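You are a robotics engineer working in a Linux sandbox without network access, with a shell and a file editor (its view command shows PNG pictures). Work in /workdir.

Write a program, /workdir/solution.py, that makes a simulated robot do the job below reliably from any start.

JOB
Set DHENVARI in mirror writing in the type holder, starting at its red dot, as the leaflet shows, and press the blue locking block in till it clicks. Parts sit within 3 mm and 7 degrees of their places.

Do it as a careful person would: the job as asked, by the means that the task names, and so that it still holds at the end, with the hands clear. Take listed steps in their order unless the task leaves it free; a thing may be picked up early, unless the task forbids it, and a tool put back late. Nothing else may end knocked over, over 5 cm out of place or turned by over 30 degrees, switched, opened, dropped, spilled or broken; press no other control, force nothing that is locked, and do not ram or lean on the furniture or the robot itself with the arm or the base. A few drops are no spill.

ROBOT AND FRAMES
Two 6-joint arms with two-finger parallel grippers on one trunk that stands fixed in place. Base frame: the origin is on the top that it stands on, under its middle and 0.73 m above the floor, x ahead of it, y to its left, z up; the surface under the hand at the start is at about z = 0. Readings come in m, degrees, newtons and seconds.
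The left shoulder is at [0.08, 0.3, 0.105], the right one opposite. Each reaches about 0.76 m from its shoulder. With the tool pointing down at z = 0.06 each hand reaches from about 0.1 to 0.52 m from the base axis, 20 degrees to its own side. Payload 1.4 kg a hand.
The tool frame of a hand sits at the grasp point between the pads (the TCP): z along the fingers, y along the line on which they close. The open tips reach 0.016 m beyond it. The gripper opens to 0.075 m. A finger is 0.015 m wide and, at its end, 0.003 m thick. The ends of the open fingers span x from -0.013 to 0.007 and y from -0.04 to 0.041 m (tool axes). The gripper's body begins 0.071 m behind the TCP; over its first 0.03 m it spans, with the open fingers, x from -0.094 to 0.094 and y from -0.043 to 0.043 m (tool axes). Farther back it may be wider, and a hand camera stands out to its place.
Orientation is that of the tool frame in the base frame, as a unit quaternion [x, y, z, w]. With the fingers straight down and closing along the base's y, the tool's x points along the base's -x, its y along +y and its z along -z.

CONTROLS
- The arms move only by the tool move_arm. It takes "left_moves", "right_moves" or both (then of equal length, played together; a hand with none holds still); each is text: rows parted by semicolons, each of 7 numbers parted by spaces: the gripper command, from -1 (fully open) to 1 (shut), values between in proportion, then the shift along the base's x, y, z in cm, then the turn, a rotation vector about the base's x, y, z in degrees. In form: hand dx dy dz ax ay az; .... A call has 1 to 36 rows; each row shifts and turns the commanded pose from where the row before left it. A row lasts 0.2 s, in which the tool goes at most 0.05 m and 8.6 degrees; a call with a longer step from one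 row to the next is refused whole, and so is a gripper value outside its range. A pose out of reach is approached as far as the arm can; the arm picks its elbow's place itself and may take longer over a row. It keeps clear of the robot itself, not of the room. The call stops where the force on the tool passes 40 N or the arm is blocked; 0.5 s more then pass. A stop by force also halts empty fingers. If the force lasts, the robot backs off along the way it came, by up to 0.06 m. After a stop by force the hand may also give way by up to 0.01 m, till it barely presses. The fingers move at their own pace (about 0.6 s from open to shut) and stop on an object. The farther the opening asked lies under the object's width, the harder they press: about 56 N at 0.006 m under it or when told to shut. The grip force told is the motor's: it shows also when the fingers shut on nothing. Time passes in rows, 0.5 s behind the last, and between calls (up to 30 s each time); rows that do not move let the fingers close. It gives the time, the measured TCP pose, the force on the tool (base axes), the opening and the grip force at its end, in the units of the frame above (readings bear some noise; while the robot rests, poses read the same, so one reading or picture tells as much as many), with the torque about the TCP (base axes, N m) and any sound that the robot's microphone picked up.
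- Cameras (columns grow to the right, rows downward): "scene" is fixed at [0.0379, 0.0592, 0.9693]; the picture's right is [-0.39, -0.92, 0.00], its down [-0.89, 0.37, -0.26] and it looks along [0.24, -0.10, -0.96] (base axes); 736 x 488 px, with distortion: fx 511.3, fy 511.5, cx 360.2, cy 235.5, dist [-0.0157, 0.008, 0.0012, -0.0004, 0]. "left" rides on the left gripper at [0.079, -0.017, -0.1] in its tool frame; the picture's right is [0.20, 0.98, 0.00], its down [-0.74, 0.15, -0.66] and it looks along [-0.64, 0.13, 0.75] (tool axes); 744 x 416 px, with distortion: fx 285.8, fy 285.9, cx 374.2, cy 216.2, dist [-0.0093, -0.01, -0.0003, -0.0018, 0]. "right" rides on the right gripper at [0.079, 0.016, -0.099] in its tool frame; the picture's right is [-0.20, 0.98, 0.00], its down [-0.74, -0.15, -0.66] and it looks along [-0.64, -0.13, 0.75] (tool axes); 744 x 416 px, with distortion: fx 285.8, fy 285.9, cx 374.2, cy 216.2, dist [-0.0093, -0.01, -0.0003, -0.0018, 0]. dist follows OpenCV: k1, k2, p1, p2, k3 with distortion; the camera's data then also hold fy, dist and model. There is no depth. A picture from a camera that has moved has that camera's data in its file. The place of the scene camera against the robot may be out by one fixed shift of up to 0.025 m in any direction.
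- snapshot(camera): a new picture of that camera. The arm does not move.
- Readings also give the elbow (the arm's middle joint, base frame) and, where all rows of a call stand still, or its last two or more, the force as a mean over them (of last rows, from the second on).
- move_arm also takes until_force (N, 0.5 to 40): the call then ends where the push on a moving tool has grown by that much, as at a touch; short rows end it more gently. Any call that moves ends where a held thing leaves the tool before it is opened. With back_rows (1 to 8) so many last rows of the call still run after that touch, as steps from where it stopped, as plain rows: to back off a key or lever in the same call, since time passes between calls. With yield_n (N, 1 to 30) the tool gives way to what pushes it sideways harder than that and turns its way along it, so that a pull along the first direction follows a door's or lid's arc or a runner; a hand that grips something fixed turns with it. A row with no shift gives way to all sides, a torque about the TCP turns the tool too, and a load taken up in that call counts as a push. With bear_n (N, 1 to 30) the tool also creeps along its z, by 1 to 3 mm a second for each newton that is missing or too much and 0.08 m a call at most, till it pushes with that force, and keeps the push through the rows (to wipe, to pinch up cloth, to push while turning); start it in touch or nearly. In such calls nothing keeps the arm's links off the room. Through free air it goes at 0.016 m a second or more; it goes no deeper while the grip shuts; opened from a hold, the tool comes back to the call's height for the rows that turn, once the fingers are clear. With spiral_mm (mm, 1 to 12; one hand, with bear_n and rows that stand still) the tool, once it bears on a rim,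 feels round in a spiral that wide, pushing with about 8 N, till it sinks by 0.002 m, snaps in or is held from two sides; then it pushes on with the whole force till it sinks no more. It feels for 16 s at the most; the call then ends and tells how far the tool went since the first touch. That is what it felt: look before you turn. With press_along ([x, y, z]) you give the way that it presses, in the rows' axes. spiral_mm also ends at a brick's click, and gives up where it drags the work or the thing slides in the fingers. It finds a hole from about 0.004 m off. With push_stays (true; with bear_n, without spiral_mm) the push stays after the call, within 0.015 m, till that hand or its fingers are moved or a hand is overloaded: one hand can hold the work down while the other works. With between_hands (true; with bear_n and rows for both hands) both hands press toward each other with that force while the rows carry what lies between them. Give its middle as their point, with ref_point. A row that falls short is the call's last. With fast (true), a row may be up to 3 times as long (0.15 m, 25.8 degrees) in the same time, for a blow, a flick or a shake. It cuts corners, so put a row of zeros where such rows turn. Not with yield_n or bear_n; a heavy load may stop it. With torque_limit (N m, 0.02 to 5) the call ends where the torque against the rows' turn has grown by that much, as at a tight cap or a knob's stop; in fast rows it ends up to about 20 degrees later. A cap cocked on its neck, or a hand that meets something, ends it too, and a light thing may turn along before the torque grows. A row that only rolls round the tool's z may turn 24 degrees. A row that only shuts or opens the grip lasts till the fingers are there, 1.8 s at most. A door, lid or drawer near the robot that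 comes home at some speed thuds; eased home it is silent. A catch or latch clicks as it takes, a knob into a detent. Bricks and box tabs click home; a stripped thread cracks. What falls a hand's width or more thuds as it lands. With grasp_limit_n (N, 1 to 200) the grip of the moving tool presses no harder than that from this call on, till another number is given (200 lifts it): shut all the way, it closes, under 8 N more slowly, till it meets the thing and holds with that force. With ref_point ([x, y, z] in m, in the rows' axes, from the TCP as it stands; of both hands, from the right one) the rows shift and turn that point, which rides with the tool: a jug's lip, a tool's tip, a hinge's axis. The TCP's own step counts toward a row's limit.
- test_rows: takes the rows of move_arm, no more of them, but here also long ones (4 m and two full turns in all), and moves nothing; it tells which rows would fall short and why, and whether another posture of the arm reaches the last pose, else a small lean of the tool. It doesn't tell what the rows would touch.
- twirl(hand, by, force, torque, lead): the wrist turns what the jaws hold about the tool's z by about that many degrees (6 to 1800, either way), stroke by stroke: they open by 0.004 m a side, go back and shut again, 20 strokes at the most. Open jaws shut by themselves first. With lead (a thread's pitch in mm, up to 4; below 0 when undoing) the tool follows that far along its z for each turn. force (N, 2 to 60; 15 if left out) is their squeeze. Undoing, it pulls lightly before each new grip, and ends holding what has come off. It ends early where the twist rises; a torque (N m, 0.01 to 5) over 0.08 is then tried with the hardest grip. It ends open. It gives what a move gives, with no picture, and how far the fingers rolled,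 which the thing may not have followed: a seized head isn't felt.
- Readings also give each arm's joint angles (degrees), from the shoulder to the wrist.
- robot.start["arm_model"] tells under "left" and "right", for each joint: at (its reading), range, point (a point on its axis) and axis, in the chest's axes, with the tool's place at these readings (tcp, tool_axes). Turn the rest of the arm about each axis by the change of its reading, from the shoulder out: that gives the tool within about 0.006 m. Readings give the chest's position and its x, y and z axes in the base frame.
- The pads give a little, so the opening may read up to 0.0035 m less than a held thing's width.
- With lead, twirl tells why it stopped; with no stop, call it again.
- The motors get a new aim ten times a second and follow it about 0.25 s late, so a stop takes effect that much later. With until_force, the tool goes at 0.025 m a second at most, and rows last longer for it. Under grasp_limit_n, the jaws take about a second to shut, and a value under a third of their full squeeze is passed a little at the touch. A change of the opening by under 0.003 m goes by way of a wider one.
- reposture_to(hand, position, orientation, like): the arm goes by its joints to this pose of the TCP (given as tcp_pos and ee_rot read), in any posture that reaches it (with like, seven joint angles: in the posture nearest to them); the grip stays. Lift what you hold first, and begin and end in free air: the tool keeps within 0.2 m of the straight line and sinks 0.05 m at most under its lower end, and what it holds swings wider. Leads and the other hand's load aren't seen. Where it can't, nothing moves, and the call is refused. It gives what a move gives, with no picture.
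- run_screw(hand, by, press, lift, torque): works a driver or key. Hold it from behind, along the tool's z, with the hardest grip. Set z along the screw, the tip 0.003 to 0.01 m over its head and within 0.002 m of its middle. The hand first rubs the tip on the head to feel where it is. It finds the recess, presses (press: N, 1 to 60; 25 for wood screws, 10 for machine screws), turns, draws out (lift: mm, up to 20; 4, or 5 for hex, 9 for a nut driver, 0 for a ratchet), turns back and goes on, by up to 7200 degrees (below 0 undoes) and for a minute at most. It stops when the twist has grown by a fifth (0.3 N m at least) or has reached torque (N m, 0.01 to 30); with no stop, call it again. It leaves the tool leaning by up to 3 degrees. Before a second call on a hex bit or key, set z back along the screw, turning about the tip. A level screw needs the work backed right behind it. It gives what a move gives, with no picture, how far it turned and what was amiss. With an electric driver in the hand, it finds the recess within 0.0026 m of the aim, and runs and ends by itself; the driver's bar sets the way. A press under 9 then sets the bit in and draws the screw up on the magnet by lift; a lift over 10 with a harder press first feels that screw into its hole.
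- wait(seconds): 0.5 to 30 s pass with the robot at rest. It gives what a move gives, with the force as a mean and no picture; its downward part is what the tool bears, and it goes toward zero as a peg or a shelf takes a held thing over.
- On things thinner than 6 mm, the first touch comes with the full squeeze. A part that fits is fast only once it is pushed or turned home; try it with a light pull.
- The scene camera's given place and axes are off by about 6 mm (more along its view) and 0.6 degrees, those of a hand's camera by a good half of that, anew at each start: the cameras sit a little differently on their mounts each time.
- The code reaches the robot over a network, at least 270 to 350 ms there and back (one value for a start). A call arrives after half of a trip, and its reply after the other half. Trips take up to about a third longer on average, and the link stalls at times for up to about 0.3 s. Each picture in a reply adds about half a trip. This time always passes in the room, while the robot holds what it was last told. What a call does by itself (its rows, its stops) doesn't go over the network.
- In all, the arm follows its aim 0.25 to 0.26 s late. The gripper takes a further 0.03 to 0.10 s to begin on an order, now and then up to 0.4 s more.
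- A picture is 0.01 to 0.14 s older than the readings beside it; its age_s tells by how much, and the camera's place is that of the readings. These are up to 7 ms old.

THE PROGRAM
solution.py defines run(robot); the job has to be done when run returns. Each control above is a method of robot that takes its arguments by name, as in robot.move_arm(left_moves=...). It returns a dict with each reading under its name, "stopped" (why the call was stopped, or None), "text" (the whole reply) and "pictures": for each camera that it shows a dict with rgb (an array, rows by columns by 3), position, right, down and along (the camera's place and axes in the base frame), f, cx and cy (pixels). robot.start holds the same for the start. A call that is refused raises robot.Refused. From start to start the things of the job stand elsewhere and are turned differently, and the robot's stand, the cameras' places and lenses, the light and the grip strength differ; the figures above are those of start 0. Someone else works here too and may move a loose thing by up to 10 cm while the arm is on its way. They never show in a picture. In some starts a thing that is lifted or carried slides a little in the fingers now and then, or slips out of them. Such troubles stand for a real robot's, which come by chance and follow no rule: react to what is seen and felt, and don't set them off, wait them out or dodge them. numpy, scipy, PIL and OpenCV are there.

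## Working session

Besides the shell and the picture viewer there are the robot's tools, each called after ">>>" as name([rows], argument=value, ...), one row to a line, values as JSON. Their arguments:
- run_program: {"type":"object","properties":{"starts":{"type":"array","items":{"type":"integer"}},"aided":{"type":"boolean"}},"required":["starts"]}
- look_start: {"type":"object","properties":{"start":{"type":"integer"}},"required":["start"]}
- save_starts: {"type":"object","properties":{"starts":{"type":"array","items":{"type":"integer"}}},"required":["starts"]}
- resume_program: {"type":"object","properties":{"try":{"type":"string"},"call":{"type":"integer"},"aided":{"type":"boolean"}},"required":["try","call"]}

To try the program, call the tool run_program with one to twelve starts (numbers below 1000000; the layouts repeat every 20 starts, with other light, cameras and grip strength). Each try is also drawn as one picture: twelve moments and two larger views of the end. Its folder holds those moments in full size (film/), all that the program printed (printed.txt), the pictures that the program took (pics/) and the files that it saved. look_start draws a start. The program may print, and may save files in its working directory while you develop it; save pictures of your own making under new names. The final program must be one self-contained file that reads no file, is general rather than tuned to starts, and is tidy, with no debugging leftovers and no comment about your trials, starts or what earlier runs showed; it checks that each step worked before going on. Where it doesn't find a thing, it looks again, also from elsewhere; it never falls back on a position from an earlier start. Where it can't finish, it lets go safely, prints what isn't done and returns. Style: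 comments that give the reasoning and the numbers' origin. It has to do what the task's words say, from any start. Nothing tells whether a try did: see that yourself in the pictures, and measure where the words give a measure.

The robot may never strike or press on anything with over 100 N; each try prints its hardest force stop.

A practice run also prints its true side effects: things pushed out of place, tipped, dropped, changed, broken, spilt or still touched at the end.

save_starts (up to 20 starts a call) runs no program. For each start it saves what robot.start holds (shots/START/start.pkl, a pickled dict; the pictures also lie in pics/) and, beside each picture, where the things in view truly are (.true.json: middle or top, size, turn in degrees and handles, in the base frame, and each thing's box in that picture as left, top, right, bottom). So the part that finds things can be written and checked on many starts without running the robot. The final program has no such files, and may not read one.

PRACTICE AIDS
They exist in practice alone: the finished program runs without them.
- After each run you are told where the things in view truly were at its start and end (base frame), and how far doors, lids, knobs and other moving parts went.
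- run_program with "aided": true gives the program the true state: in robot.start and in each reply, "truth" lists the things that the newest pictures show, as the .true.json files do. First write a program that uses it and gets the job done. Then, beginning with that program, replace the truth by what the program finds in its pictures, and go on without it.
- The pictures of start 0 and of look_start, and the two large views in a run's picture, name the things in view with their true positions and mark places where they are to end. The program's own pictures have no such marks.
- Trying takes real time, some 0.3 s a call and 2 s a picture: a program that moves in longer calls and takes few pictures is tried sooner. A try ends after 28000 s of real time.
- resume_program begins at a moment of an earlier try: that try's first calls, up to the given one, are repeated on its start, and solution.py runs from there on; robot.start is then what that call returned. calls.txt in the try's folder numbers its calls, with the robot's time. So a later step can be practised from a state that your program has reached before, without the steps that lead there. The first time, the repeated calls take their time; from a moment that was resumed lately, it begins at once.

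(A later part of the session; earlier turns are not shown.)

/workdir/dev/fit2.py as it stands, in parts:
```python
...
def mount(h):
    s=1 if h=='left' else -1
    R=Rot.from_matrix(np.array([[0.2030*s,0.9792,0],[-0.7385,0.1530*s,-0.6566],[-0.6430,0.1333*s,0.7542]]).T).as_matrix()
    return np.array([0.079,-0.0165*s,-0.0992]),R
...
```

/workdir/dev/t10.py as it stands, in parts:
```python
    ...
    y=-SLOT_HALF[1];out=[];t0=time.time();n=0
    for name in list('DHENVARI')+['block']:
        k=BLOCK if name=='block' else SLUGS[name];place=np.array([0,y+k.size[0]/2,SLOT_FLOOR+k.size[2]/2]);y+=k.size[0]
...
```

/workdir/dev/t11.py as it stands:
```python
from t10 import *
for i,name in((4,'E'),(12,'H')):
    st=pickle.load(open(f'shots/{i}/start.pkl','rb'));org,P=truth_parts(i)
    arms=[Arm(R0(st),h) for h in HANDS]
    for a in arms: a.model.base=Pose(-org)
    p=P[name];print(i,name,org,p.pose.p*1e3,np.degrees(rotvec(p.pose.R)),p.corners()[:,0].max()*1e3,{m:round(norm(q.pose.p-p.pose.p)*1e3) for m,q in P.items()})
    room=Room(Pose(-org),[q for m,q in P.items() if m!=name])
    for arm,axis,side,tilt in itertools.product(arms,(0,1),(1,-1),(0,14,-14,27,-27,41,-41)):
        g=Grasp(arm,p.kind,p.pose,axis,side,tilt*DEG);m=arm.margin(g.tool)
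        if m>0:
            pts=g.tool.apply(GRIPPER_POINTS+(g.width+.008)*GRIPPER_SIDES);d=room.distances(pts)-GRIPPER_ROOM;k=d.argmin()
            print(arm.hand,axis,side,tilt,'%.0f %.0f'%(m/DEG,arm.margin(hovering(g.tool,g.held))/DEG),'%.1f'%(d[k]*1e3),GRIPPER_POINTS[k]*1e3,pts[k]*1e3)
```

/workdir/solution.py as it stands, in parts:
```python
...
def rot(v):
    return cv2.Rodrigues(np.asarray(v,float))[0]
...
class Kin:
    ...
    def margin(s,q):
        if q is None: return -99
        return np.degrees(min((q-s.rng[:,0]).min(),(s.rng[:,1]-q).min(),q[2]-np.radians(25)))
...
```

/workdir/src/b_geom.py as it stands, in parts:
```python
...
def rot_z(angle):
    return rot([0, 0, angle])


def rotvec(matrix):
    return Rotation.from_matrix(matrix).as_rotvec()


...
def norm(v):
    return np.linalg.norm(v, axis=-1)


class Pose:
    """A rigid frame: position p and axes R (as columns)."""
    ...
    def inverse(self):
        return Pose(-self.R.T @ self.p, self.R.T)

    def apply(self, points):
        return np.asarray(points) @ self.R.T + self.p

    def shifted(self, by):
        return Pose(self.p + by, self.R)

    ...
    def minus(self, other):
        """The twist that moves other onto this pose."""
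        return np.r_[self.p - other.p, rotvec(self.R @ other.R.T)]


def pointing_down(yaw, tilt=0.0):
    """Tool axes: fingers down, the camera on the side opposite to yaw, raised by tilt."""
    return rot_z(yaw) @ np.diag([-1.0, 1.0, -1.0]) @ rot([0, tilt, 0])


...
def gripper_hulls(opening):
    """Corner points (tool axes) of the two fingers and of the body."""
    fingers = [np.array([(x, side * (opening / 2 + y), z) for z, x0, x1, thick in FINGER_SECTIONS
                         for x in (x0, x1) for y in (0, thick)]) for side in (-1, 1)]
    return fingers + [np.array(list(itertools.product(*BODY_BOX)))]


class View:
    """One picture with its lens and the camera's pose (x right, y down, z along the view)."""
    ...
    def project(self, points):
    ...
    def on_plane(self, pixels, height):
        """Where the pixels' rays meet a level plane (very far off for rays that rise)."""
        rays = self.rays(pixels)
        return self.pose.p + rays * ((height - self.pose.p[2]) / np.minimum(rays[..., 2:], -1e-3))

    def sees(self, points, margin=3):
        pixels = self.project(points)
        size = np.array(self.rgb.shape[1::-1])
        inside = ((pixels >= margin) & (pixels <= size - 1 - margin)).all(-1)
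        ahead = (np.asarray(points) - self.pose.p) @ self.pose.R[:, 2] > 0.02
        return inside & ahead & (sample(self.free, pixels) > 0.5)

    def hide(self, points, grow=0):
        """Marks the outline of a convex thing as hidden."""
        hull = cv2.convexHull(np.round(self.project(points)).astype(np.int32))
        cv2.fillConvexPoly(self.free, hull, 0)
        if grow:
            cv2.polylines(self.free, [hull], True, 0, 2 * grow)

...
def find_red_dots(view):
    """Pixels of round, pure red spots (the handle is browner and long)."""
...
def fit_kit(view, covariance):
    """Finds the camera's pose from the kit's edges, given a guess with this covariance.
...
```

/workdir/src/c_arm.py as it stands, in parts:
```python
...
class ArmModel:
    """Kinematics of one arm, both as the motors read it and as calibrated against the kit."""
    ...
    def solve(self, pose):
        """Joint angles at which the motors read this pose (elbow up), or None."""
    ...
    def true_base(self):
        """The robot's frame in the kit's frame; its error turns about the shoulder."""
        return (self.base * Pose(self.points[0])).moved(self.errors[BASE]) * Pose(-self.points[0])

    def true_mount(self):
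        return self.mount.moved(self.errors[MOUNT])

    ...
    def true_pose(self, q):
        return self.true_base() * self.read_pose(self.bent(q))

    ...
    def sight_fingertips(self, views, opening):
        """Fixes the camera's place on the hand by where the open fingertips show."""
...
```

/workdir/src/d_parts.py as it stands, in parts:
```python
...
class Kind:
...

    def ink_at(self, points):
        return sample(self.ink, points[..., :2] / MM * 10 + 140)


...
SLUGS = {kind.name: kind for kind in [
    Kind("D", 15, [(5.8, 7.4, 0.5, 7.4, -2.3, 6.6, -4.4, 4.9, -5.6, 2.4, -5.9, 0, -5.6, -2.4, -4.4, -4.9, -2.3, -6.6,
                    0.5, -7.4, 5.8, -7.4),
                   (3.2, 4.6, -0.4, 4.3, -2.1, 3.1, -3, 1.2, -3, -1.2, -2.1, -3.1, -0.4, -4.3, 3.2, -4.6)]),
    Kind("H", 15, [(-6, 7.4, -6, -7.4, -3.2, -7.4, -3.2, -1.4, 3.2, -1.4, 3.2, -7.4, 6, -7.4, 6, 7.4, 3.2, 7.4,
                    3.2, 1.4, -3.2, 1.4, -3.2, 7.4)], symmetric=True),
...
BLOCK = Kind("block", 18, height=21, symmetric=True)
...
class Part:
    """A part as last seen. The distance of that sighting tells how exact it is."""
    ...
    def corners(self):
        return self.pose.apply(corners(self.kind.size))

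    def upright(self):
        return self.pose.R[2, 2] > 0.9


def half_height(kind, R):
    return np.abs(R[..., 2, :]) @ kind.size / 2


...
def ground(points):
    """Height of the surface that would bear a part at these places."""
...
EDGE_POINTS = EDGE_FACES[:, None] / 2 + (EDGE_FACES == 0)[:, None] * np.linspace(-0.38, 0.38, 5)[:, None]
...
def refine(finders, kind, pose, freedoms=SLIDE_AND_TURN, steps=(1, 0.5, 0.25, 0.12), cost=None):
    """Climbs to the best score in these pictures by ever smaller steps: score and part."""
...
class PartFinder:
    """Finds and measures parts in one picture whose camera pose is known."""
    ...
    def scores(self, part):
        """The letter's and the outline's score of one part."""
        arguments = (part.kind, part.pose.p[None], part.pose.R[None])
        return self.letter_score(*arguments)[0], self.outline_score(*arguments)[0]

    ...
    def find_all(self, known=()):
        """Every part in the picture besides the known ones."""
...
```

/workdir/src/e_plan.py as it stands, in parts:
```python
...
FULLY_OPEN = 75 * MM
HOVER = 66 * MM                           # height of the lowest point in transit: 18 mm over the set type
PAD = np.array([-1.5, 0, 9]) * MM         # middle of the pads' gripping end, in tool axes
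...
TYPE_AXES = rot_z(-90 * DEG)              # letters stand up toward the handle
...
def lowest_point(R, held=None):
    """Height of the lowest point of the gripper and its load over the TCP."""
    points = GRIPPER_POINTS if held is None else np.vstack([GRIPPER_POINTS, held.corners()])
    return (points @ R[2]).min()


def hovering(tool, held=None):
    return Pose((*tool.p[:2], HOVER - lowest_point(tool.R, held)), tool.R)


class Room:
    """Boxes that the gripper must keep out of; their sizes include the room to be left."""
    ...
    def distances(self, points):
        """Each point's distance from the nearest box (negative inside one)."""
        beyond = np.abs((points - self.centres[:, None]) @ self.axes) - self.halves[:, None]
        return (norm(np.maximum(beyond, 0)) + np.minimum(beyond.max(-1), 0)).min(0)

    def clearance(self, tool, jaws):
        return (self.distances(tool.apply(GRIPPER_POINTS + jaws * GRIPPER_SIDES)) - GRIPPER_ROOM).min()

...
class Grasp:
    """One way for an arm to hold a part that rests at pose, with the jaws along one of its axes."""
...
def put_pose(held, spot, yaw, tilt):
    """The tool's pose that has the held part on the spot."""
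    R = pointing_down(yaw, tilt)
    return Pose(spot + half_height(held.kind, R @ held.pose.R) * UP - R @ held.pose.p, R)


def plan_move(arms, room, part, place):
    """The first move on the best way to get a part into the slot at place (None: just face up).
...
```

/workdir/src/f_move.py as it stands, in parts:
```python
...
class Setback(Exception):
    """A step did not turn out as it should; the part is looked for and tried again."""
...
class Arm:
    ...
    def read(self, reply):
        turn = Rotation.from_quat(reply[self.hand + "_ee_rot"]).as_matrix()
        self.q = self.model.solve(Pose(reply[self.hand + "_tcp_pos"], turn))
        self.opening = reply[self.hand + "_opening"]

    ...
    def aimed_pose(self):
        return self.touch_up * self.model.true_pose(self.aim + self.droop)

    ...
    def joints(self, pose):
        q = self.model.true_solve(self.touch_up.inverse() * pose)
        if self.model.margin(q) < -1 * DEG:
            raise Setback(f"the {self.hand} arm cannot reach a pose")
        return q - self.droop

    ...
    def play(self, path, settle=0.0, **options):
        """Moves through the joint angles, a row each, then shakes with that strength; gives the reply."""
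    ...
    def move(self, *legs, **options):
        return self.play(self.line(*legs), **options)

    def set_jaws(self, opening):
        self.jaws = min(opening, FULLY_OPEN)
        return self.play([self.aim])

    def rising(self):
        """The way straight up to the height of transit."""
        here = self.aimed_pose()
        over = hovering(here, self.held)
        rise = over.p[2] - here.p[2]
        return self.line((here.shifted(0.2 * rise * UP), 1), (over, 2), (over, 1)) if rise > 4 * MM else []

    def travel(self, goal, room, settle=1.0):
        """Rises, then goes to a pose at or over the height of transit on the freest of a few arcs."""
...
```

```bash
cd /workdir; export OMP_NUM_THREADS=1 OPENBLAS_NUM_THREADS=1; cat >> src/e_plan.py <<'E'


def plan_drag(arms, room, part):
    """For a part hemmed in too closely for a square grip: any grip at all, and a way out.

    Returns the arm, the tool's pose, the opening and the shift; or None."""
    points = part.corners()
    low, top = points[:, 2].min(), points[:, 2].max()
    ways_out = [rot_z(step * 30 * DEG)[:, 0] * 25 * MM for step in range(12)]
    lifted = part.pose.apply(EDGE_POINTS.reshape(-1, 3) * part.kind.size)
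    lifted = lifted[lifted[:, 2] > low + 6 * MM]
    # The ground is left out of the comparison by looking at the upper half only.
    shift = max(ways_out, key=lambda way: sum(np.minimum(room.distances(lifted + share * way), 0.02).mean()
                                              for share in (0.3, 0.6, 1)))
    options = []
    for arm, step, tilt, aside in itertools.product(arms, range(24), (0, -14, 14, -27, 27, -38), (0, -4, 4)):
        R = pointing_down(step * 15 * DEG, tilt * DEG)
        tool = Pose(part.pose.p - R @ PAD + np.cross(R[:, 1], UP) * aside * MM, R)
        tool.p[2] = max(top - 10 * MM, low + 2.5 * MM) - lowest_point(R)
        if min(arm.margin(tool), arm.margin(hovering(tool)), arm.margin(tool.shifted(shift))) > 4 * DEG:
            jaws = np.ptp(points @ R[:, 1]) + 7 * MM
            free = min(room.clearance(tool, jaws), room.clearance(tool.shifted(shift), jaws), 2 * MM)
            skew = np.arccos(min(np.abs(R[:, 1] @ part.pose.R).max(), 1))
            options.append((free - skew / DEG * 0.04 * MM - abs(aside) * 0.2 * MM - abs(tilt) * 0.01 * MM,
                            free, (arm, tool, jaws, shift)))
    _, free, drag = max(options, key=lambda option: option[0], default=(0, -1, None))
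    return drag if free > -2 * MM else None
E
cat > src/g_look.py <<'E'


# ------------------------------------------------------------------------------- looking
# The region to be searched, as cells of 20 mm: the board and the table round its open sides.
CELLS = np.array([(x, y, 0) for x in np.arange(-0.17, 0.16, 0.02) for y in np.arange(-0.40, 0.41, 0.02)])
CELLS[:, 2] = ground(CELLS) + 12 * MM
CLEAR_RAY = np.array([-0.36, 0, 0.93])   # tool axes: from the camera to the ground in the open part of its picture


class Bench:
    """The arms, what is known of the parts, and the looking that keeps it up to date."""

    def __init__(self, robot):
        self.robot = robot
        self.arms = [Arm(robot, hand) for hand in HANDS]
        self.parts = []                            # every part seen, except the one in a hand
        self.row = []                              # names of those that sit in the slot
        self.unseen = np.ones(len(CELLS), bool)
        self.busy = []                             # arms that are not parked

    def part(self, name):
        return next((part for part in self.parts if part.kind.name == name), None)

    def room(self, without=None):
        return Room(self.arms[0].model.true_base(), [part for part in self.parts if part is not without])

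    def park(self, arm):
        """Takes an arm out to its own side, where it is in nobody's way."""
        side = np.sign(arm.model.points[0, 1])
        place = Pose((0.27, side * 0.47, 0.11), pointing_down(side * 40 * DEG))
        arm.travel(arm.model.true_base() * place, self.room(), settle=0)
        self.busy = [other for other in self.busy if other is not arm]

    def go(self, arm, goal, settle=0.0):
        for other in self.busy:
            if other is not arm:
                self.park(other)
        self.busy = [arm]
        arm.travel(goal, self.room(), settle)

    def snapshot(self, arm):
        """A picture from where the model has the camera, and how unsure that pose is."""
        reply = self.robot.snapshot(camera=arm.hand)
        view = View(reply["pictures"][arm.hand])
        log_picture(reply)
        model = arm.model
        arm.q = model.solve(view.pose * model.mount.inverse())
        on_hand = view.at(model.true_mount())
        for hull in gripper_hulls(arm.opening):
            on_hand.hide(hull, 2 if model.mount_sighting[0].any() else 12)
        view.pose, rates = model.camera(arm.q)
        return view, rates @ model.covariance @ rates.T + PLAY

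    def locate(self, arm, view, covariance, hanging_free=True):
        """Corrects the view's pose by the kit's edges, and learns about the arm from it."""
        edges = view.at(view.pose)
        edges.free = view.free.copy()
        for part in self.parts:
            edges.hide(part.corners(), 2)
        if arm.held:
            edges.hide(arm.model.true_pose(arm.q).apply(arm.held.corners()), 5)
        fit = fit_kit(edges, covariance)
        matched = fit is not None and fit[3] > 0.5
        log("locate", arm.hand, fit and round(fit[3], 2), fit and fit[0].minus(view.pose) / np.r_[[MM] * 3, [DEG] * 3])
        if matched:
            view.pose = fit[0]
            if hanging_free:
                arm.model.sightings.append((arm.q, *fit[:3]))
                arm.model.calibrate()
        arm.touch_up = view.pose * arm.model.camera(arm.q)[0].inverse()
        return matched

    def look(self, arm, hanging_free=True):
        """Takes a picture and updates what is known; gives its finder and the parts seen in it."""
        view, covariance = self.snapshot(arm)
        self.locate(arm, view, covariance, hanging_free)
        finder = PartFinder(view)
        seen = []
        if arm.held:
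            self.measure_held(arm, finder)
            finder.view = view = view.at(view.pose)
            view.free = view.free.copy()
            view.hide(arm.pose().apply(arm.held.corners()), 5)
        for part in self.parts:
            if self.follow(finder, part):
                seen.append(part)
        for new in finder.find_all(seen):
            if self.admit(new, seen, arm.held):
                seen.append(new)
        self.unseen &= ~self.covered(view)
        log_parts(self, seen, finder)
        return finder, seen

    @staticmethod
    def follow(finder, part):
        """Checks that a part is where it was, and measures it anew if this picture is better."""
        view = finder.view
        toward = view.pose.p - part.pose.p
        if norm(toward) > 0.27 or view.sees(part.pose.apply(EDGE_POINTS * part.kind.size)).mean() < 0.45:
            return False
        readable = part.kind.name in SLUGS and part.pose.R[:, 2] @ toward > 0.35 * norm(toward)
        kind = part.kind if readable else part.kind.blank()
        new = refine([finder], kind, part.pose, steps=(2, 1, 0.5, 0.25, 0.12))[1]
        letter, outline = finder.scores(new)
        if letter < 0.84 if readable else outline < 0.5:
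            return False
        if new.distance < part.distance + 0.02 or norm(new.pose.p - part.pose.p) > 3 * MM:
            part.pose, part.distance = new.pose, new.distance
        return True

    def admit(self, new, seen, held):
        """Adds a newly found part, unless it contradicts what is better known."""
        name = new.kind.name
        settled = self.row + [part.kind.name for part in seen + ([held] if held else [])]
        if name != "?" and name in settled:
            return False
        near = [part for part in self.parts if norm(part.pose.p - new.pose.p) < (16 if name == "?" else 9) * MM]
        if any(part.kind.name not in ("?", name) and (name == "?" or part.distance < new.distance or part in seen)
               for part in near):
            return False
        self.parts = [part for part in self.parts if part not in near and (name == "?" or part.kind.name != name)]
        self.parts.append(new)
        return True

    def measure_held(self, arm, finder):
        """Measures how the part sits between the pads: it can slide on them and swing."""
        tool, kind = arm.pose(), arm.held.kind
        guess = tool * arm.held.pose
        toward = finder.view.pose.p - guess.p
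        if kind is not BLOCK and guess.R[:, 2] @ toward < 0.3 * norm(toward):
            kind = kind.blank()
        x, y, z = tool.R.T
        freedoms = np.array([[*x * MM, 0, 0, 0], [*y * 0.4 * MM, 0, 0, 0], [*z * MM, 0, 0, 0], [0, 0, 0, *y * 3 * DEG]])

        def cost(p, R):
            # One picture hardly tells distance, so the least slide that fits is believed.
            swing = Rotation.from_matrix(R @ guess.R.T).magnitude()
            return (np.abs((p - guess.p) @ tool.R) / MM @ (0.008, 0.02, 0.005)) + 0.002 * swing / DEG

        new = refine([finder], kind, guess, freedoms, (3, 1.5, 0.7, 0.3, 0.15), cost)[1]
        letter, outline = finder.scores(new)
        log("held", arm.held.kind.name, "%.2f %.2f" % (letter, outline), (tool.inverse() * new.pose).minus(arm.held.pose) / np.r_[[MM] * 3, [DEG] * 3], "now", (tool.inverse() * new.pose).p / MM)
        if letter > 0.75 if kind.name in SLUGS else outline > 0.4:
            arm.held = Part(arm.held.kind, tool.inverse() * new.pose, new.distance)
        else:
            arm.held.distance = np.inf

    @staticmethod
    def covered(view):
        """The cells in which a part would show whole, near and steeply enough to be read."""
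        toward = view.pose.p - CELLS
        whole = view.sees(CELLS[:, None] + corners(np.array([30, 30, 24]) * MM)).all(1)
        return whole & (norm(toward) < 0.27) & (toward[:, 2] > 0.62 * norm(toward))

    def viewpoint(self, arm, target, yaw, tilt, height=HOVER):
        """A pose that has the target in the open part of the picture, or None."""
        tool = hovering(Pose(R=pointing_down(yaw, tilt))).shifted((height - HOVER) * UP)
        camera, ray = tool.apply(arm.model.mount.p), tool.R @ CLEAR_RAY
        tool.p[:2] = (target - camera - ray * (target[2] - camera[2]) / ray[2])[:2]
        inward = (arm.model.true_base().apply(arm.model.points[0]) - tool.p) * (1, 1, 0)
        room = self.room()
        for back in (0, 0.02, 0.04, 0.06):
            pose = tool.shifted(back * inward / norm(inward))
            if arm.margin(pose) > 5 * DEG and room.clearance(pose, FULLY_OPEN) > 8 * MM:
                return pose
        return None

    def find_kit(self):
        """Looks along the table for the red dot, which ties the kit's frame to the robot's."""
        for arm, x, y in [(self.arms[y < 0], x, y) for x, y in
                          ((0.27, -0.04), (0.27, 0.1), (0.35, -0.1), (0.35, 0.1), (0.27, -0.25), (0.27, 0.25))]:
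            out = np.linspace(arm.aim, arm.joints(Pose((x, y, 0.11), pointing_down(0))), 13)
            arm.play(out[1:])
            view, covariance = self.snapshot(arm)
            for pixel, turn in itertools.product(find_red_dots(view), (0, 4, -4, 8, -8, 12, -12)):
                kit = Pose(view.on_plane(pixel, HOLDER_TOP), rot_z(turn * DEG)) * Pose(-RED_DOT)
                # Once the dot is laid on its place, mostly the camera's turn about it is unsure.
                arm.model.base = kit.inverse()
                view_in_kit = view.at(kit.inverse() * view.pose)
                if self.locate(arm, view_in_kit, covariance):
                    dot_there = norm(view_in_kit.project(RED_DOT) - pixel) < 4
                    if dot_there:
                        self.arms[arm is self.arms[0]].model.base = arm.model.true_base()
                        self.busy = [arm] + [other for other in self.arms if other is not arm]
                        return
                arm.model, arm.touch_up = ArmModel(self.robot.start, arm.hand), Pose()
            arm.play(out[-2::-1])
        raise Setback("the type holder was not found")

    def calibrate(self, arm):
        """Pictures of the holder with the hand turned in different ways tell the arm's errors."""
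        side = np.sign(arm.model.points[0, 1])
        views = []
        for yaw, tilt, height in ((0, 0, 0.09), (-45, 0, HOVER), (-90, 15, 0.08), (-90, -15, HOVER), (-130, 0, 0.08),
                                  (40, 0, 0.08), (-20, -15, 0.08), (-70, 0, 0.09), (20, -15, HOVER)):
            poses = (self.viewpoint(arm, (0, side * y, HOLDER_TOP), side * yaw * DEG, tilt * DEG, height)
                     for y in (0.0, 0.05, 0.1))
            pose = next((pose for pose in poses if pose), None)
            if pose is None:
                continue
            self.go(arm, pose)
            view, covariance = self.snapshot(arm)
            self.locate(arm, view, covariance)
            views.append(view)
            if len(views) >= 5 and len(arm.model.sightings) >= 4 and arm.model.sight_fingertips(views, arm.opening):
                log("errors", arm.hand, arm.model.errors / np.r_[[DEG] * 12, [MM] * 3, [DEG] * 3, [MM] * 3, [DEG] * 3])
                arm.touch_up = Pose()
                return
        if len(arm.model.sightings) < 3:
            raise Setback(f"the {arm.hand} camera does not find the kit's edges")

    def search(self, found):
        """Looks where most is yet unseen, until found() holds or all has been seen."""
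        room, options = self.room(), []
        for arm, x, y, yaw in itertools.product(self.arms, np.arange(-0.13, 0.15, 0.055), np.arange(-0.36, 0.37, 0.06),
                                                (0, 50, -50, 100, -100)):
            pose = Pose((x, y, 0.11), pointing_down(yaw * DEG))
            if arm.margin(pose) > 4 * DEG and room.clearance(pose, FULLY_OPEN) > 10 * MM:
                view = View(self.robot.start["pictures"][arm.hand]).at(arm.model.true_mount())
                for hull in gripper_hulls(FULLY_OPEN):
                    view.hide(hull, 6)
                options.append((arm, pose, self.covered(view.at(pose * view.pose))))

        def worth(option):
            arm, pose, cells = option
            way = norm(pose.minus(arm.pose()) * (1, 1, 1, 0.15, 0.15, 0.15)) + 0.4 * (arm not in self.busy)
            return (cells & self.unseen).sum() / (0.7 + way)

        while not found():
            arm, pose, cells = max(options, key=worth)
            if (cells & self.unseen).sum() < 3:
                return False
            arm.jaws = FULLY_OPEN
            self.go(arm, pose)
            self.look(arm)
            self.unseen &= ~cells
        return True
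E
python - <<'E'
s=open('src/d_parts.py').read()
s=s.replace('''    def ink_at(self, points):''','''    def blank(self):
        """The same box for when its letter cannot be seen."""
        if self.name not in SLUGS:
            return self
        other = copy.copy(self)
        other.name = "?"
        return other

    def ink_at(self, points):''')
open('src/d_parts.py','w').write(s)
E
cat > src/h_job.py <<'E'


# ------------------------------------------------------------------------------- the job
WORD = "DHENVARI"


class Typesetter(Bench):
    def place_of(self, kind):
        """Where the middle of the next part belongs."""
        taken = sum(self.part(name).kind.size[0] for name in self.row)
        return np.array([0, -SLOT_HALF[1] + taken + kind.size[0] / 2, SLOT_FLOOR + kind.size[2] / 2])

    def take(self, part, grasp):
        arm = grasp.arm
        part.pose = planned = grasp.tool * grasp.held.pose
        arm.jaws = grasp.jaws + 10 * MM
        self.go(arm, hovering(grasp.tool))
        if part not in self.look(arm)[1]:
            self.parts = [other for other in self.parts if other is not part]
            raise Setback("it is not where it was")
        if norm(part.pose.minus(planned) * (1, 1, 1, 0.04, 0.04, 0.04)) > 8 * MM:
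            raise Setback("it has been moved")
        arm.jaws = grasp.jaws
        tool = Grasp(arm, part.kind, part.pose, *grasp.choice).tool
        arm.move((hovering(tool), 1), (tool.shifted(20 * MM * UP), 2), settle=1)
        arm.move((tool, 4), settle=0.6)
        for _ in range(3):
            if part not in self.look(arm, hanging_free=False)[1]:
                raise Setback("it is not between the fingers")
            tool = Grasp(arm, part.kind, part.pose, *grasp.choice).tool
            miss = tool.minus(arm.pose())
            log("grasp miss", miss / np.r_[[MM] * 3, [DEG] * 3])
            if norm(miss[:3]) > 8 * MM:
                raise Setback("it has been moved")
            if (np.abs(miss[:3] @ tool.R) < np.array([1.5, 2.5, 1.2]) * MM).all():
                break
            arm.move((arm.aimed_pose().shifted(miss[:3]), 1), settle=0.6)
        held = arm.pose().inverse() * part.pose
        arm.set_jaws(0)
        log("gripped", part.kind.name, grasp.width, arm.opening)
        if not -4.5 * MM < arm.opening - grasp.width < 3.5 * MM:
            arm.set_jaws(grasp.jaws)
            raise Setback("the fingers did not shut on it")
        # The pads have turned it square and pushed it to their middle.
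        closing = held.R[:, grasp.choice[0]]
        held = Pose(held.p * (1, 0, 1), rot(np.cross(closing, (0, np.sign(closing[1]), 0))) @ held.R)
        arm.held = Part(part.kind, held)
        self.parts.remove(part)

    def let_go(self, arm, opening):
        pose = arm.pose() * arm.held.pose
        kind, arm.held = arm.held.kind, None
        arm.set_jaws(opening)
        return Part(kind, pose)

    def put_down(self, grasp, goal):
        arm = grasp.arm
        self.go(arm, hovering(put_pose(arm.held, *goal), arm.held))
        self.look(arm)
        tool = put_pose(arm.held, *goal)
        arm.move((hovering(tool, arm.held), 1), (tool.shifted(8 * MM * UP), 3), (tool, 2), settle=0.6)
        part = self.let_go(arm, grasp.width + 14 * MM)
        # It drops onto the face that is nearest to level.
        up = max((sign * axis for axis in part.pose.R.T for sign in (-1, 1)), key=lambda axis: axis[2])
        R = rot(np.cross(up, UP) * np.arccos(min(up[2], 1)) / max(norm(up[:2]), 1e-6)) @ part.pose.R
        part.pose = Pose((*part.pose.p[:2], goal[0][2] + half_height(part.kind, R)), R)
        self.parts.append(part)
        arm.play(arm.rising() or [arm.aim])
        self.look(arm)

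    def seat(self, grasp, place):
        arm, kind = grasp.arm, grasp.held.kind
        foot = Pose(-kind.size[2] / 2 * UP)
        bottom = place + foot.p

        def tool(x, y, z, across=0.0, along=0.0):
            """The tool's pose with the part's foot so many mm from its place, leaning by degrees."""
            R = rot(np.array([-along, across, 0]) * DEG) @ TYPE_AXES
            return Pose(bottom + np.array([x, y, z]) * MM, R) * foot.inverse() * arm.held.pose.inverse()

        def where(tag):
            pose = arm.pose() * arm.held.pose * foot
            log("   ", tag, kind.name, (pose.p - bottom) / MM, rotvec(pose.R @ TYPE_AXES.T) / DEG)
            return (pose.p - bottom) / MM

        gap = 3 if kind is BLOCK else 6
        self.go(arm, hovering(tool(-2, gap, 0, 6), arm.held))
        self.look(arm)
        arm.move((hovering(tool(-2, gap, 0, 6), arm.held), 1), (tool(-2, gap, 17, 6), 3), settle=1)
        where("over")
        self.look(arm)
        where("over seen")
        arm.move((tool(-2, gap, 2, 6), 5))
        where("landed")
        if kind is BLOCK:
            arm.move((tool(-2, -10, 2, 6), 5))
            where("to row")
            gap = -6
        arm.move((tool(10, gap, -2, 6), 6))
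        where("to wall")
        arm.move((tool(6, gap, -8, 3), 3), (tool(0, gap, -8, 0), 3))
        where("down")
        self.look(arm, hanging_free=False)
        where("down seen")
        if kind is BLOCK:
            for depth in (-20, -35, -50):
                arm.move((tool(0, 0, depth), 4))
                where("press")
        else:
            arm.move((tool(0, gap, 1, 0, 3), 2), (tool(0, -12, 0, 0, 3), 7))
            where("slid")
        arm.move((tool(0, -1, 0, 0, 1), 2), settle=0.4)
        where("eased")
        self.let_go(arm, 32 * MM)
        part = Part(kind, Pose(place, TYPE_AXES))
        self.parts.append(part)
        self.row.append(kind.name)
        arm.play(arm.rising())
        self.look(arm)
        log("set", kind.name, part.pose.minus(Pose(place, TYPE_AXES)) / np.r_[[MM] * 3, [DEG] * 3])

    def set_part(self, kind):
        for _ in range(6):
            try:
                self.search(lambda: self.part(kind.name))
                part, place = self.part(kind.name), self.place_of(kind)
                if part is None:
                    return False
                plan = plan_move(self.arms, self.room(part), part, place)
                if plan is None:
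                    return False
                grasp, goal = plan
                log("PLAN", kind.name, grasp.arm.hand, grasp.choice, goal)
                self.take(part, grasp)
                if goal:
                    self.put_down(grasp, goal)
                else:
                    self.seat(grasp, place)
                    return True
            except Setback as setback:
                log("SETBACK", kind.name, setback)
                print(f"{kind.name}: {setback}")
                if any(arm.held for arm in self.arms):
                    return False
        return False

    def work(self):
        self.find_kit()
        for arm in list(self.busy):
            self.calibrate(arm)
        self.search(lambda: len(self.parts) >= 11)
        for kind in [SLUGS[letter] for letter in WORD] + [BLOCK]:
            if not self.set_part(kind):
                print("not set:", kind.name)
                return
        for arm in list(self.busy):
            self.park(arm)


def run(robot):
    Typesetter(robot).work()
E
cat > dev/debug.py <<'E'


import time as _time, traceback as _tb, pickle as _pk
np.set_printoptions(precision=1, suppress=True, linewidth=200)
_S = dict(f=None, n=0, truth=None, org=None, rec=[], call=0)
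def log(*a):
    if _S['f'] is None: _S['f'] = open(globals().get('_LOGNAME', 'log.txt'), 'w')
    print('%d|' % _S['call'], *[('%.4f' % x).rstrip('0') if isinstance(x, float) else x for x in a], file=_S['f'], flush=True)
def log_picture(reply):
    _S['truth'] = reply.get('truth')
def log_parts(b, seen, finder):
    out = []
    for p in seen:
        s = '%s(%.1f %.1f %.1f|%.0f %s|%.2f %.2f)' % (p.kind.name, *(p.pose.p * 1e3), np.degrees(np.arctan2(p.pose.R[1, 0], p.pose.R[0, 0])), 'up' if p.upright() else np.round(p.pose.R[:, 2], 1), *finder.scores(p))
        out.append(s)
    log('seen', ' '.join(out))
    if _S['truth'] and _S['org'] is not None:
        log('true', ' '.join('%s(%.0f %.0f %.0f|%.0f t%.0f)' % ('b' if 'block' in t['name'] else t['name'][7].upper(), *((np.array(t['centre']) - _S['org']) * 1e3), t['yaw'], t['tilt']) for t in _S['truth'] if ('slug' in t['name'] or 'block' in t['name']) and norm(np.array(t['centre']) - _S['org'] - finder.view.pose.p) < 0.27))
class _Proxy:
    def __init__(s, r): s._r = r; s.start = r.start; s.Refused = r.Refused
    def __getattr__(s, name):
        def f(**kw):
            r = getattr(s._r, name)(**kw); _S['call'] += 1
            c = dict(r)
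            if c.get('pictures'): c['pictures'] = {k: {a: b for a, b in v.items() if a != 'rgb'} for k, v in c['pictures'].items()}
            _S['rec'].append((name, kw, c))
            extra = [k for k in c if k not in s.start and k not in ('taken', 'truth') and 'mean force' not in k]
            if extra: log('EXTRA', {k: c[k] for k in extra})
            return r
        return f
_run = run
def run(robot):
    for t in robot.start.get('truth') or []:
        if t['name'] == 'type kit board': _S['org'] = np.array([t['centre'][0] - .04, t['centre'][1], 0])
    t0 = _time.process_time()
    try: _run(_Proxy(robot))
    except Exception:
        log(_tb.format_exc()); print(_tb.format_exc()[-600:])
    finally:
        log('cpu', _time.process_time() - t0)
        if '_LOGNAME' not in globals(): _pk.dump((robot.start, _S['rec']), open('rec.pkl', 'wb'))
E
cat > dev/build.py <<'E'
import glob,sys,re
s=''.join(open(f).read() for f in sorted(glob.glob('/workdir/src/*.py')))
if sys.argv[1]=='dev':
    s+=open('/workdir/dev/debug.py').read()
    for f in sys.argv[2:]: s+=open(f).read()
else: s=''.join(l for l in s.splitlines(True) if not re.match(r'\s*log(_\w+)?\(',l))
compile(s,'solution.py','exec');open('/workdir/solution.py','w').write(s);print(len(s.splitlines()),'lines')
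E
python dev/build.py dev; cat >> dev/t11.py <<'E'
    t0=time.time();r=plan_drag(arms,room,p);print('drag',r and (r[0].hand,r[1].p*1e3,r[1].R[:,1],r[1].R[:,2],r[2],r[3]*1e3,room.clearance(r[1],r[2])),time.time()-t0)
E
python dev/t11.py | grep drag
```

```text
1543 lines
drag ('right', array([ 147.37, -136.  ,   42.25]), array([0., 1., 0.]), array([ 0.24,  0.  , -0.97]), np.float64(0.027858115163870094), array([-25.,   0.,   0.]), np.float64(0.0024498518116677376)) 1.2761754989624023
drag ('left', array([145.37, 259.  ,  42.25]), array([0., 1., 0.]), array([ 0.24,  0.  , -0.97]), np.float64(0.0318570494333209), array([-25.,   0.,   0.]), np.float64(0.004449851811667739)) 1.5230379104614258
```

>>> run_program(starts=[11,13,5], aided=true)

```text
start 11: the program ran to its end; ended at 243 s after 107 calls; force stops 0; side effects: none; picture: runs/007_start11/film.png
truly, at the start (base frame, m): letter d slug middle [0.236, -0.016, 0.024], turned -5.0 degrees; letter h slug middle [0.441, 0.293, 0.024], turned 2.0 degrees; letter e slug middle [0.22, 0.158, 0.024], turned -174.0 degrees; letter n slug middle [0.4, -0.254, 0.024], turned 160.0 degrees; letter v slug middle [0.224, -0.151, 0.024], turned -150.0 degrees; letter a slug middle [0.316, 0.313, 0.024], turned -152.0 degrees; letter r slug middle [0.443, -0.162, 0.024], turned 161.0 degrees; letter i slug middle [0.189, 0.096, 0.012], turned -95.0 degrees; locking block middle [0.243, -0.25, 0.023], turned -66.0 degrees; letter o slug middle [0.368, -0.19, 0.024], turned -90.0 degrees; letter s slug middle [0.288, -0.145, 0.024], turned -96.0 degrees; blue t-shirt middle [0.605, -0.392, 0.044]; orange polishing cloth middle [0.566, 0.451, 0.021]; leaflet middle [0.614, 0.09, 0.133], turned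 -85.0 degrees; type kit board middle [0.343, 0.005, 0.018], turned -90.0 degrees; type holder middle [0.348, 0.005, 0.023], turned -90.0 degrees
truly, at the end (base frame, m): letter d slug middle [0.303, -0.052, 0.036], turned -90.0 degrees; letter h slug middle [0.441, 0.293, 0.024], turned 2.0 degrees; letter e slug middle [0.22, 0.158, 0.024], turned -174.0 degrees; letter n slug middle [0.4, -0.254, 0.024], turned 160.0 degrees; letter v slug middle [0.224, -0.151, 0.024], turned -150.0 degrees; letter a slug middle [0.316, 0.313, 0.024], turned -152.0 degrees; letter r slug middle [0.443, -0.162, 0.024], turned 161.0 degrees; letter i slug middle [0.189, 0.096, 0.012], turned -95.0 degrees; locking block middle [0.243, -0.25, 0.023], turned -66.0 degrees; type holder middle [0.348, 0.005, 0.023], turned -90.0 degrees; type kit board middle [0.343, 0.005, 0.018], turned -90.0 degrees; letter s slug middle [0.288, -0.145, 0.024], turned -96.0 degrees; letter o slug middle [0.368, -0.19, 0.024], turned -90.0 degrees; blue t-shirt middle [0.605, -0.392, 0.044]; leaflet middle [0.614, 0.09, 0.133], turned -85.0 degrees
H: it is not between the fingers
H: it is not between the fingers
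H: it is not between the fingers
H: it is not between the fingers
not set: H

start 13: the program ran to its end; ended at 198 s after 91 calls; force stops 0; side effects: none; picture: runs/007_start13/film.png
truly, at the start (base frame, m): letter d slug middle [0.165, 0.109, 0.024], turned 176.0 degrees; letter h slug middle [0.228, 0.202, 0.024], turned 47.0 degrees; letter e slug middle [0.183, -0.165, 0.024], turned -60.0 degrees; letter n slug middle [0.182, -0.129, 0.024], turned -13.0 degrees; letter v slug middle [0.187, 0.041, 0.024], turned -156.0 degrees; letter a slug middle [0.339, 0.265, 0.024], turned -147.0 degrees; letter r slug middle [0.369, -0.236, 0.024], turned 82.0 degrees; letter i slug middle [0.384, 0.14, 0.024], turned 110.0 degrees; locking block middle [0.268, -0.36, 0.023], turned -168.0 degrees; letter o slug middle [0.318, -0.24, 0.024], turned -90.0 degrees; orange polishing cloth middle [0.516, 0.401, 0.021]; letter s slug middle [0.238, -0.195, 0.024], turned -96.0 degrees; blue t-shirt middle [0.555, -0.442, 0.044]; leaflet middle [0.573, 0.087, 0.133], turned -92.0 degrees; type kit board middle [0.293, -0.045, 0.018], turned -90.0 degrees; type holder middle [0.298, -0.045, 0.023], turned -90.0 degrees
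truly, at the end (base frame, m): letter d slug middle [0.253, -0.102, 0.036], turned -90.0 degrees; letter h slug middle [0.228, 0.202, 0.024], turned 47.0 degrees; letter e slug middle [0.183, -0.165, 0.024], turned -60.0 degrees; letter n slug middle [0.182, -0.129, 0.024], turned -13.0 degrees; letter v slug middle [0.187, 0.041, 0.024], turned -156.0 degrees; letter r slug middle [0.369, -0.236, 0.024], turned 82.0 degrees; letter i slug middle [0.384, 0.14, 0.024], turned 110.0 degrees; locking block middle [0.268, -0.36, 0.023], turned -168.0 degrees; type holder middle [0.298, -0.045, 0.023], turned -90.0 degrees; letter o slug middle [0.318, -0.24, 0.024], turned -90.0 degrees; type kit board middle [0.293, -0.045, 0.018], turned -90.0 degrees; letter s slug middle [0.238, -0.195, 0.024], turned -96.0 degrees; blue t-shirt middle [0.555, -0.442, 0.044]; orange polishing cloth middle [0.516, 0.401, 0.021]; leaflet middle [0.573, 0.087, 0.133], turned -92.0 degrees
H: it is not between the fingers
H: it is not between the fingers
H: it is not between the fingers
H: it is not between the fingers
H: it is not between the fingers
H: it is not between the fingers
not set: H

start 5: the program ran to its end; ended at 489 s after 217 calls; force stops 0; side effects: none; picture: runs/007_start5/film.png
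truly, at the start (base frame, m): letter d slug middle [0.248, 0.432, 0.024], turned 27.0 degrees; letter h slug middle [0.254, 0.38, 0.024], turned -56.0 degrees; letter e slug middle [0.408, 0.333, 0.024], turned 27.0 degrees; letter n slug middle [0.441, 0.27, 0.024], turned -99.0 degrees; letter v slug middle [0.289, -0.13, 0.024], turned 12.0 degrees; letter a slug middle [0.326, 0.434, 0.024], turned 16.0 degrees; letter r slug middle [0.391, -0.004, 0.024], turned -46.0 degrees; letter i slug middle [0.224, 0.129, 0.024], turned 54.0 degrees; locking block middle [0.293, -0.199, 0.023], turned -139.0 degrees; blue t-shirt middle [0.605, -0.242, 0.044]; letter o slug middle [0.368, -0.04, 0.024], turned -90.0 degrees; letter s slug middle [0.288, 0.005, 0.024], turned -96.0 degrees; type holder middle [0.348, 0.155, 0.023], turned -90.0 degrees; orange polishing cloth middle [0.566, 0.601, 0.021]; type kit board middle [0.343, 0.155, 0.018], turned -90.0 degrees
truly, at the end (base frame, m): letter d slug middle [0.303, 0.098, 0.036], turned -90.0 degrees; letter h slug middle [0.303, 0.112, 0.036], turned 90.0 degrees; letter e slug middle [0.303, 0.126, 0.036], turned -90.0 degrees; letter n slug middle [0.303, 0.14, 0.036], turned 90.0 degrees; letter v slug middle [0.303, 0.155, 0.036], turned -90.0 degrees; letter a slug middle [0.303, 0.17, 0.036], turned -90.0 degrees; letter r slug middle [0.391, -0.004, 0.024], turned -46.0 degrees; letter i slug middle [0.224, 0.129, 0.024], turned 54.0 degrees; locking block middle [0.293, -0.199, 0.023], turned -139.0 degrees; letter o slug middle [0.368, -0.04, 0.024], turned -90.0 degrees; letter s slug middle [0.288, 0.005, 0.024], turned -96.0 degrees; type kit board middle [0.343, 0.155, 0.018], turned -90.0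 degrees; type holder middle [0.348, 0.155, 0.023], turned -90.0 degrees; leaflet middle [0.597, 0.224, 0.133], turned -88.0 degrees; blue t-shirt middle [0.605, -0.242, 0.044]
V: it is not between the fingers
V: it is not between the fingers
V: it is not between the fingers
V: it is not between the fingers
V: it is not between the fingers
R: it is not between the fingers
R: it is not between the fingers
R: it is not between the fingers
R: it is not between the fingers
R: it is not between the fingers
R: it is not between the fingers
not set: R
```

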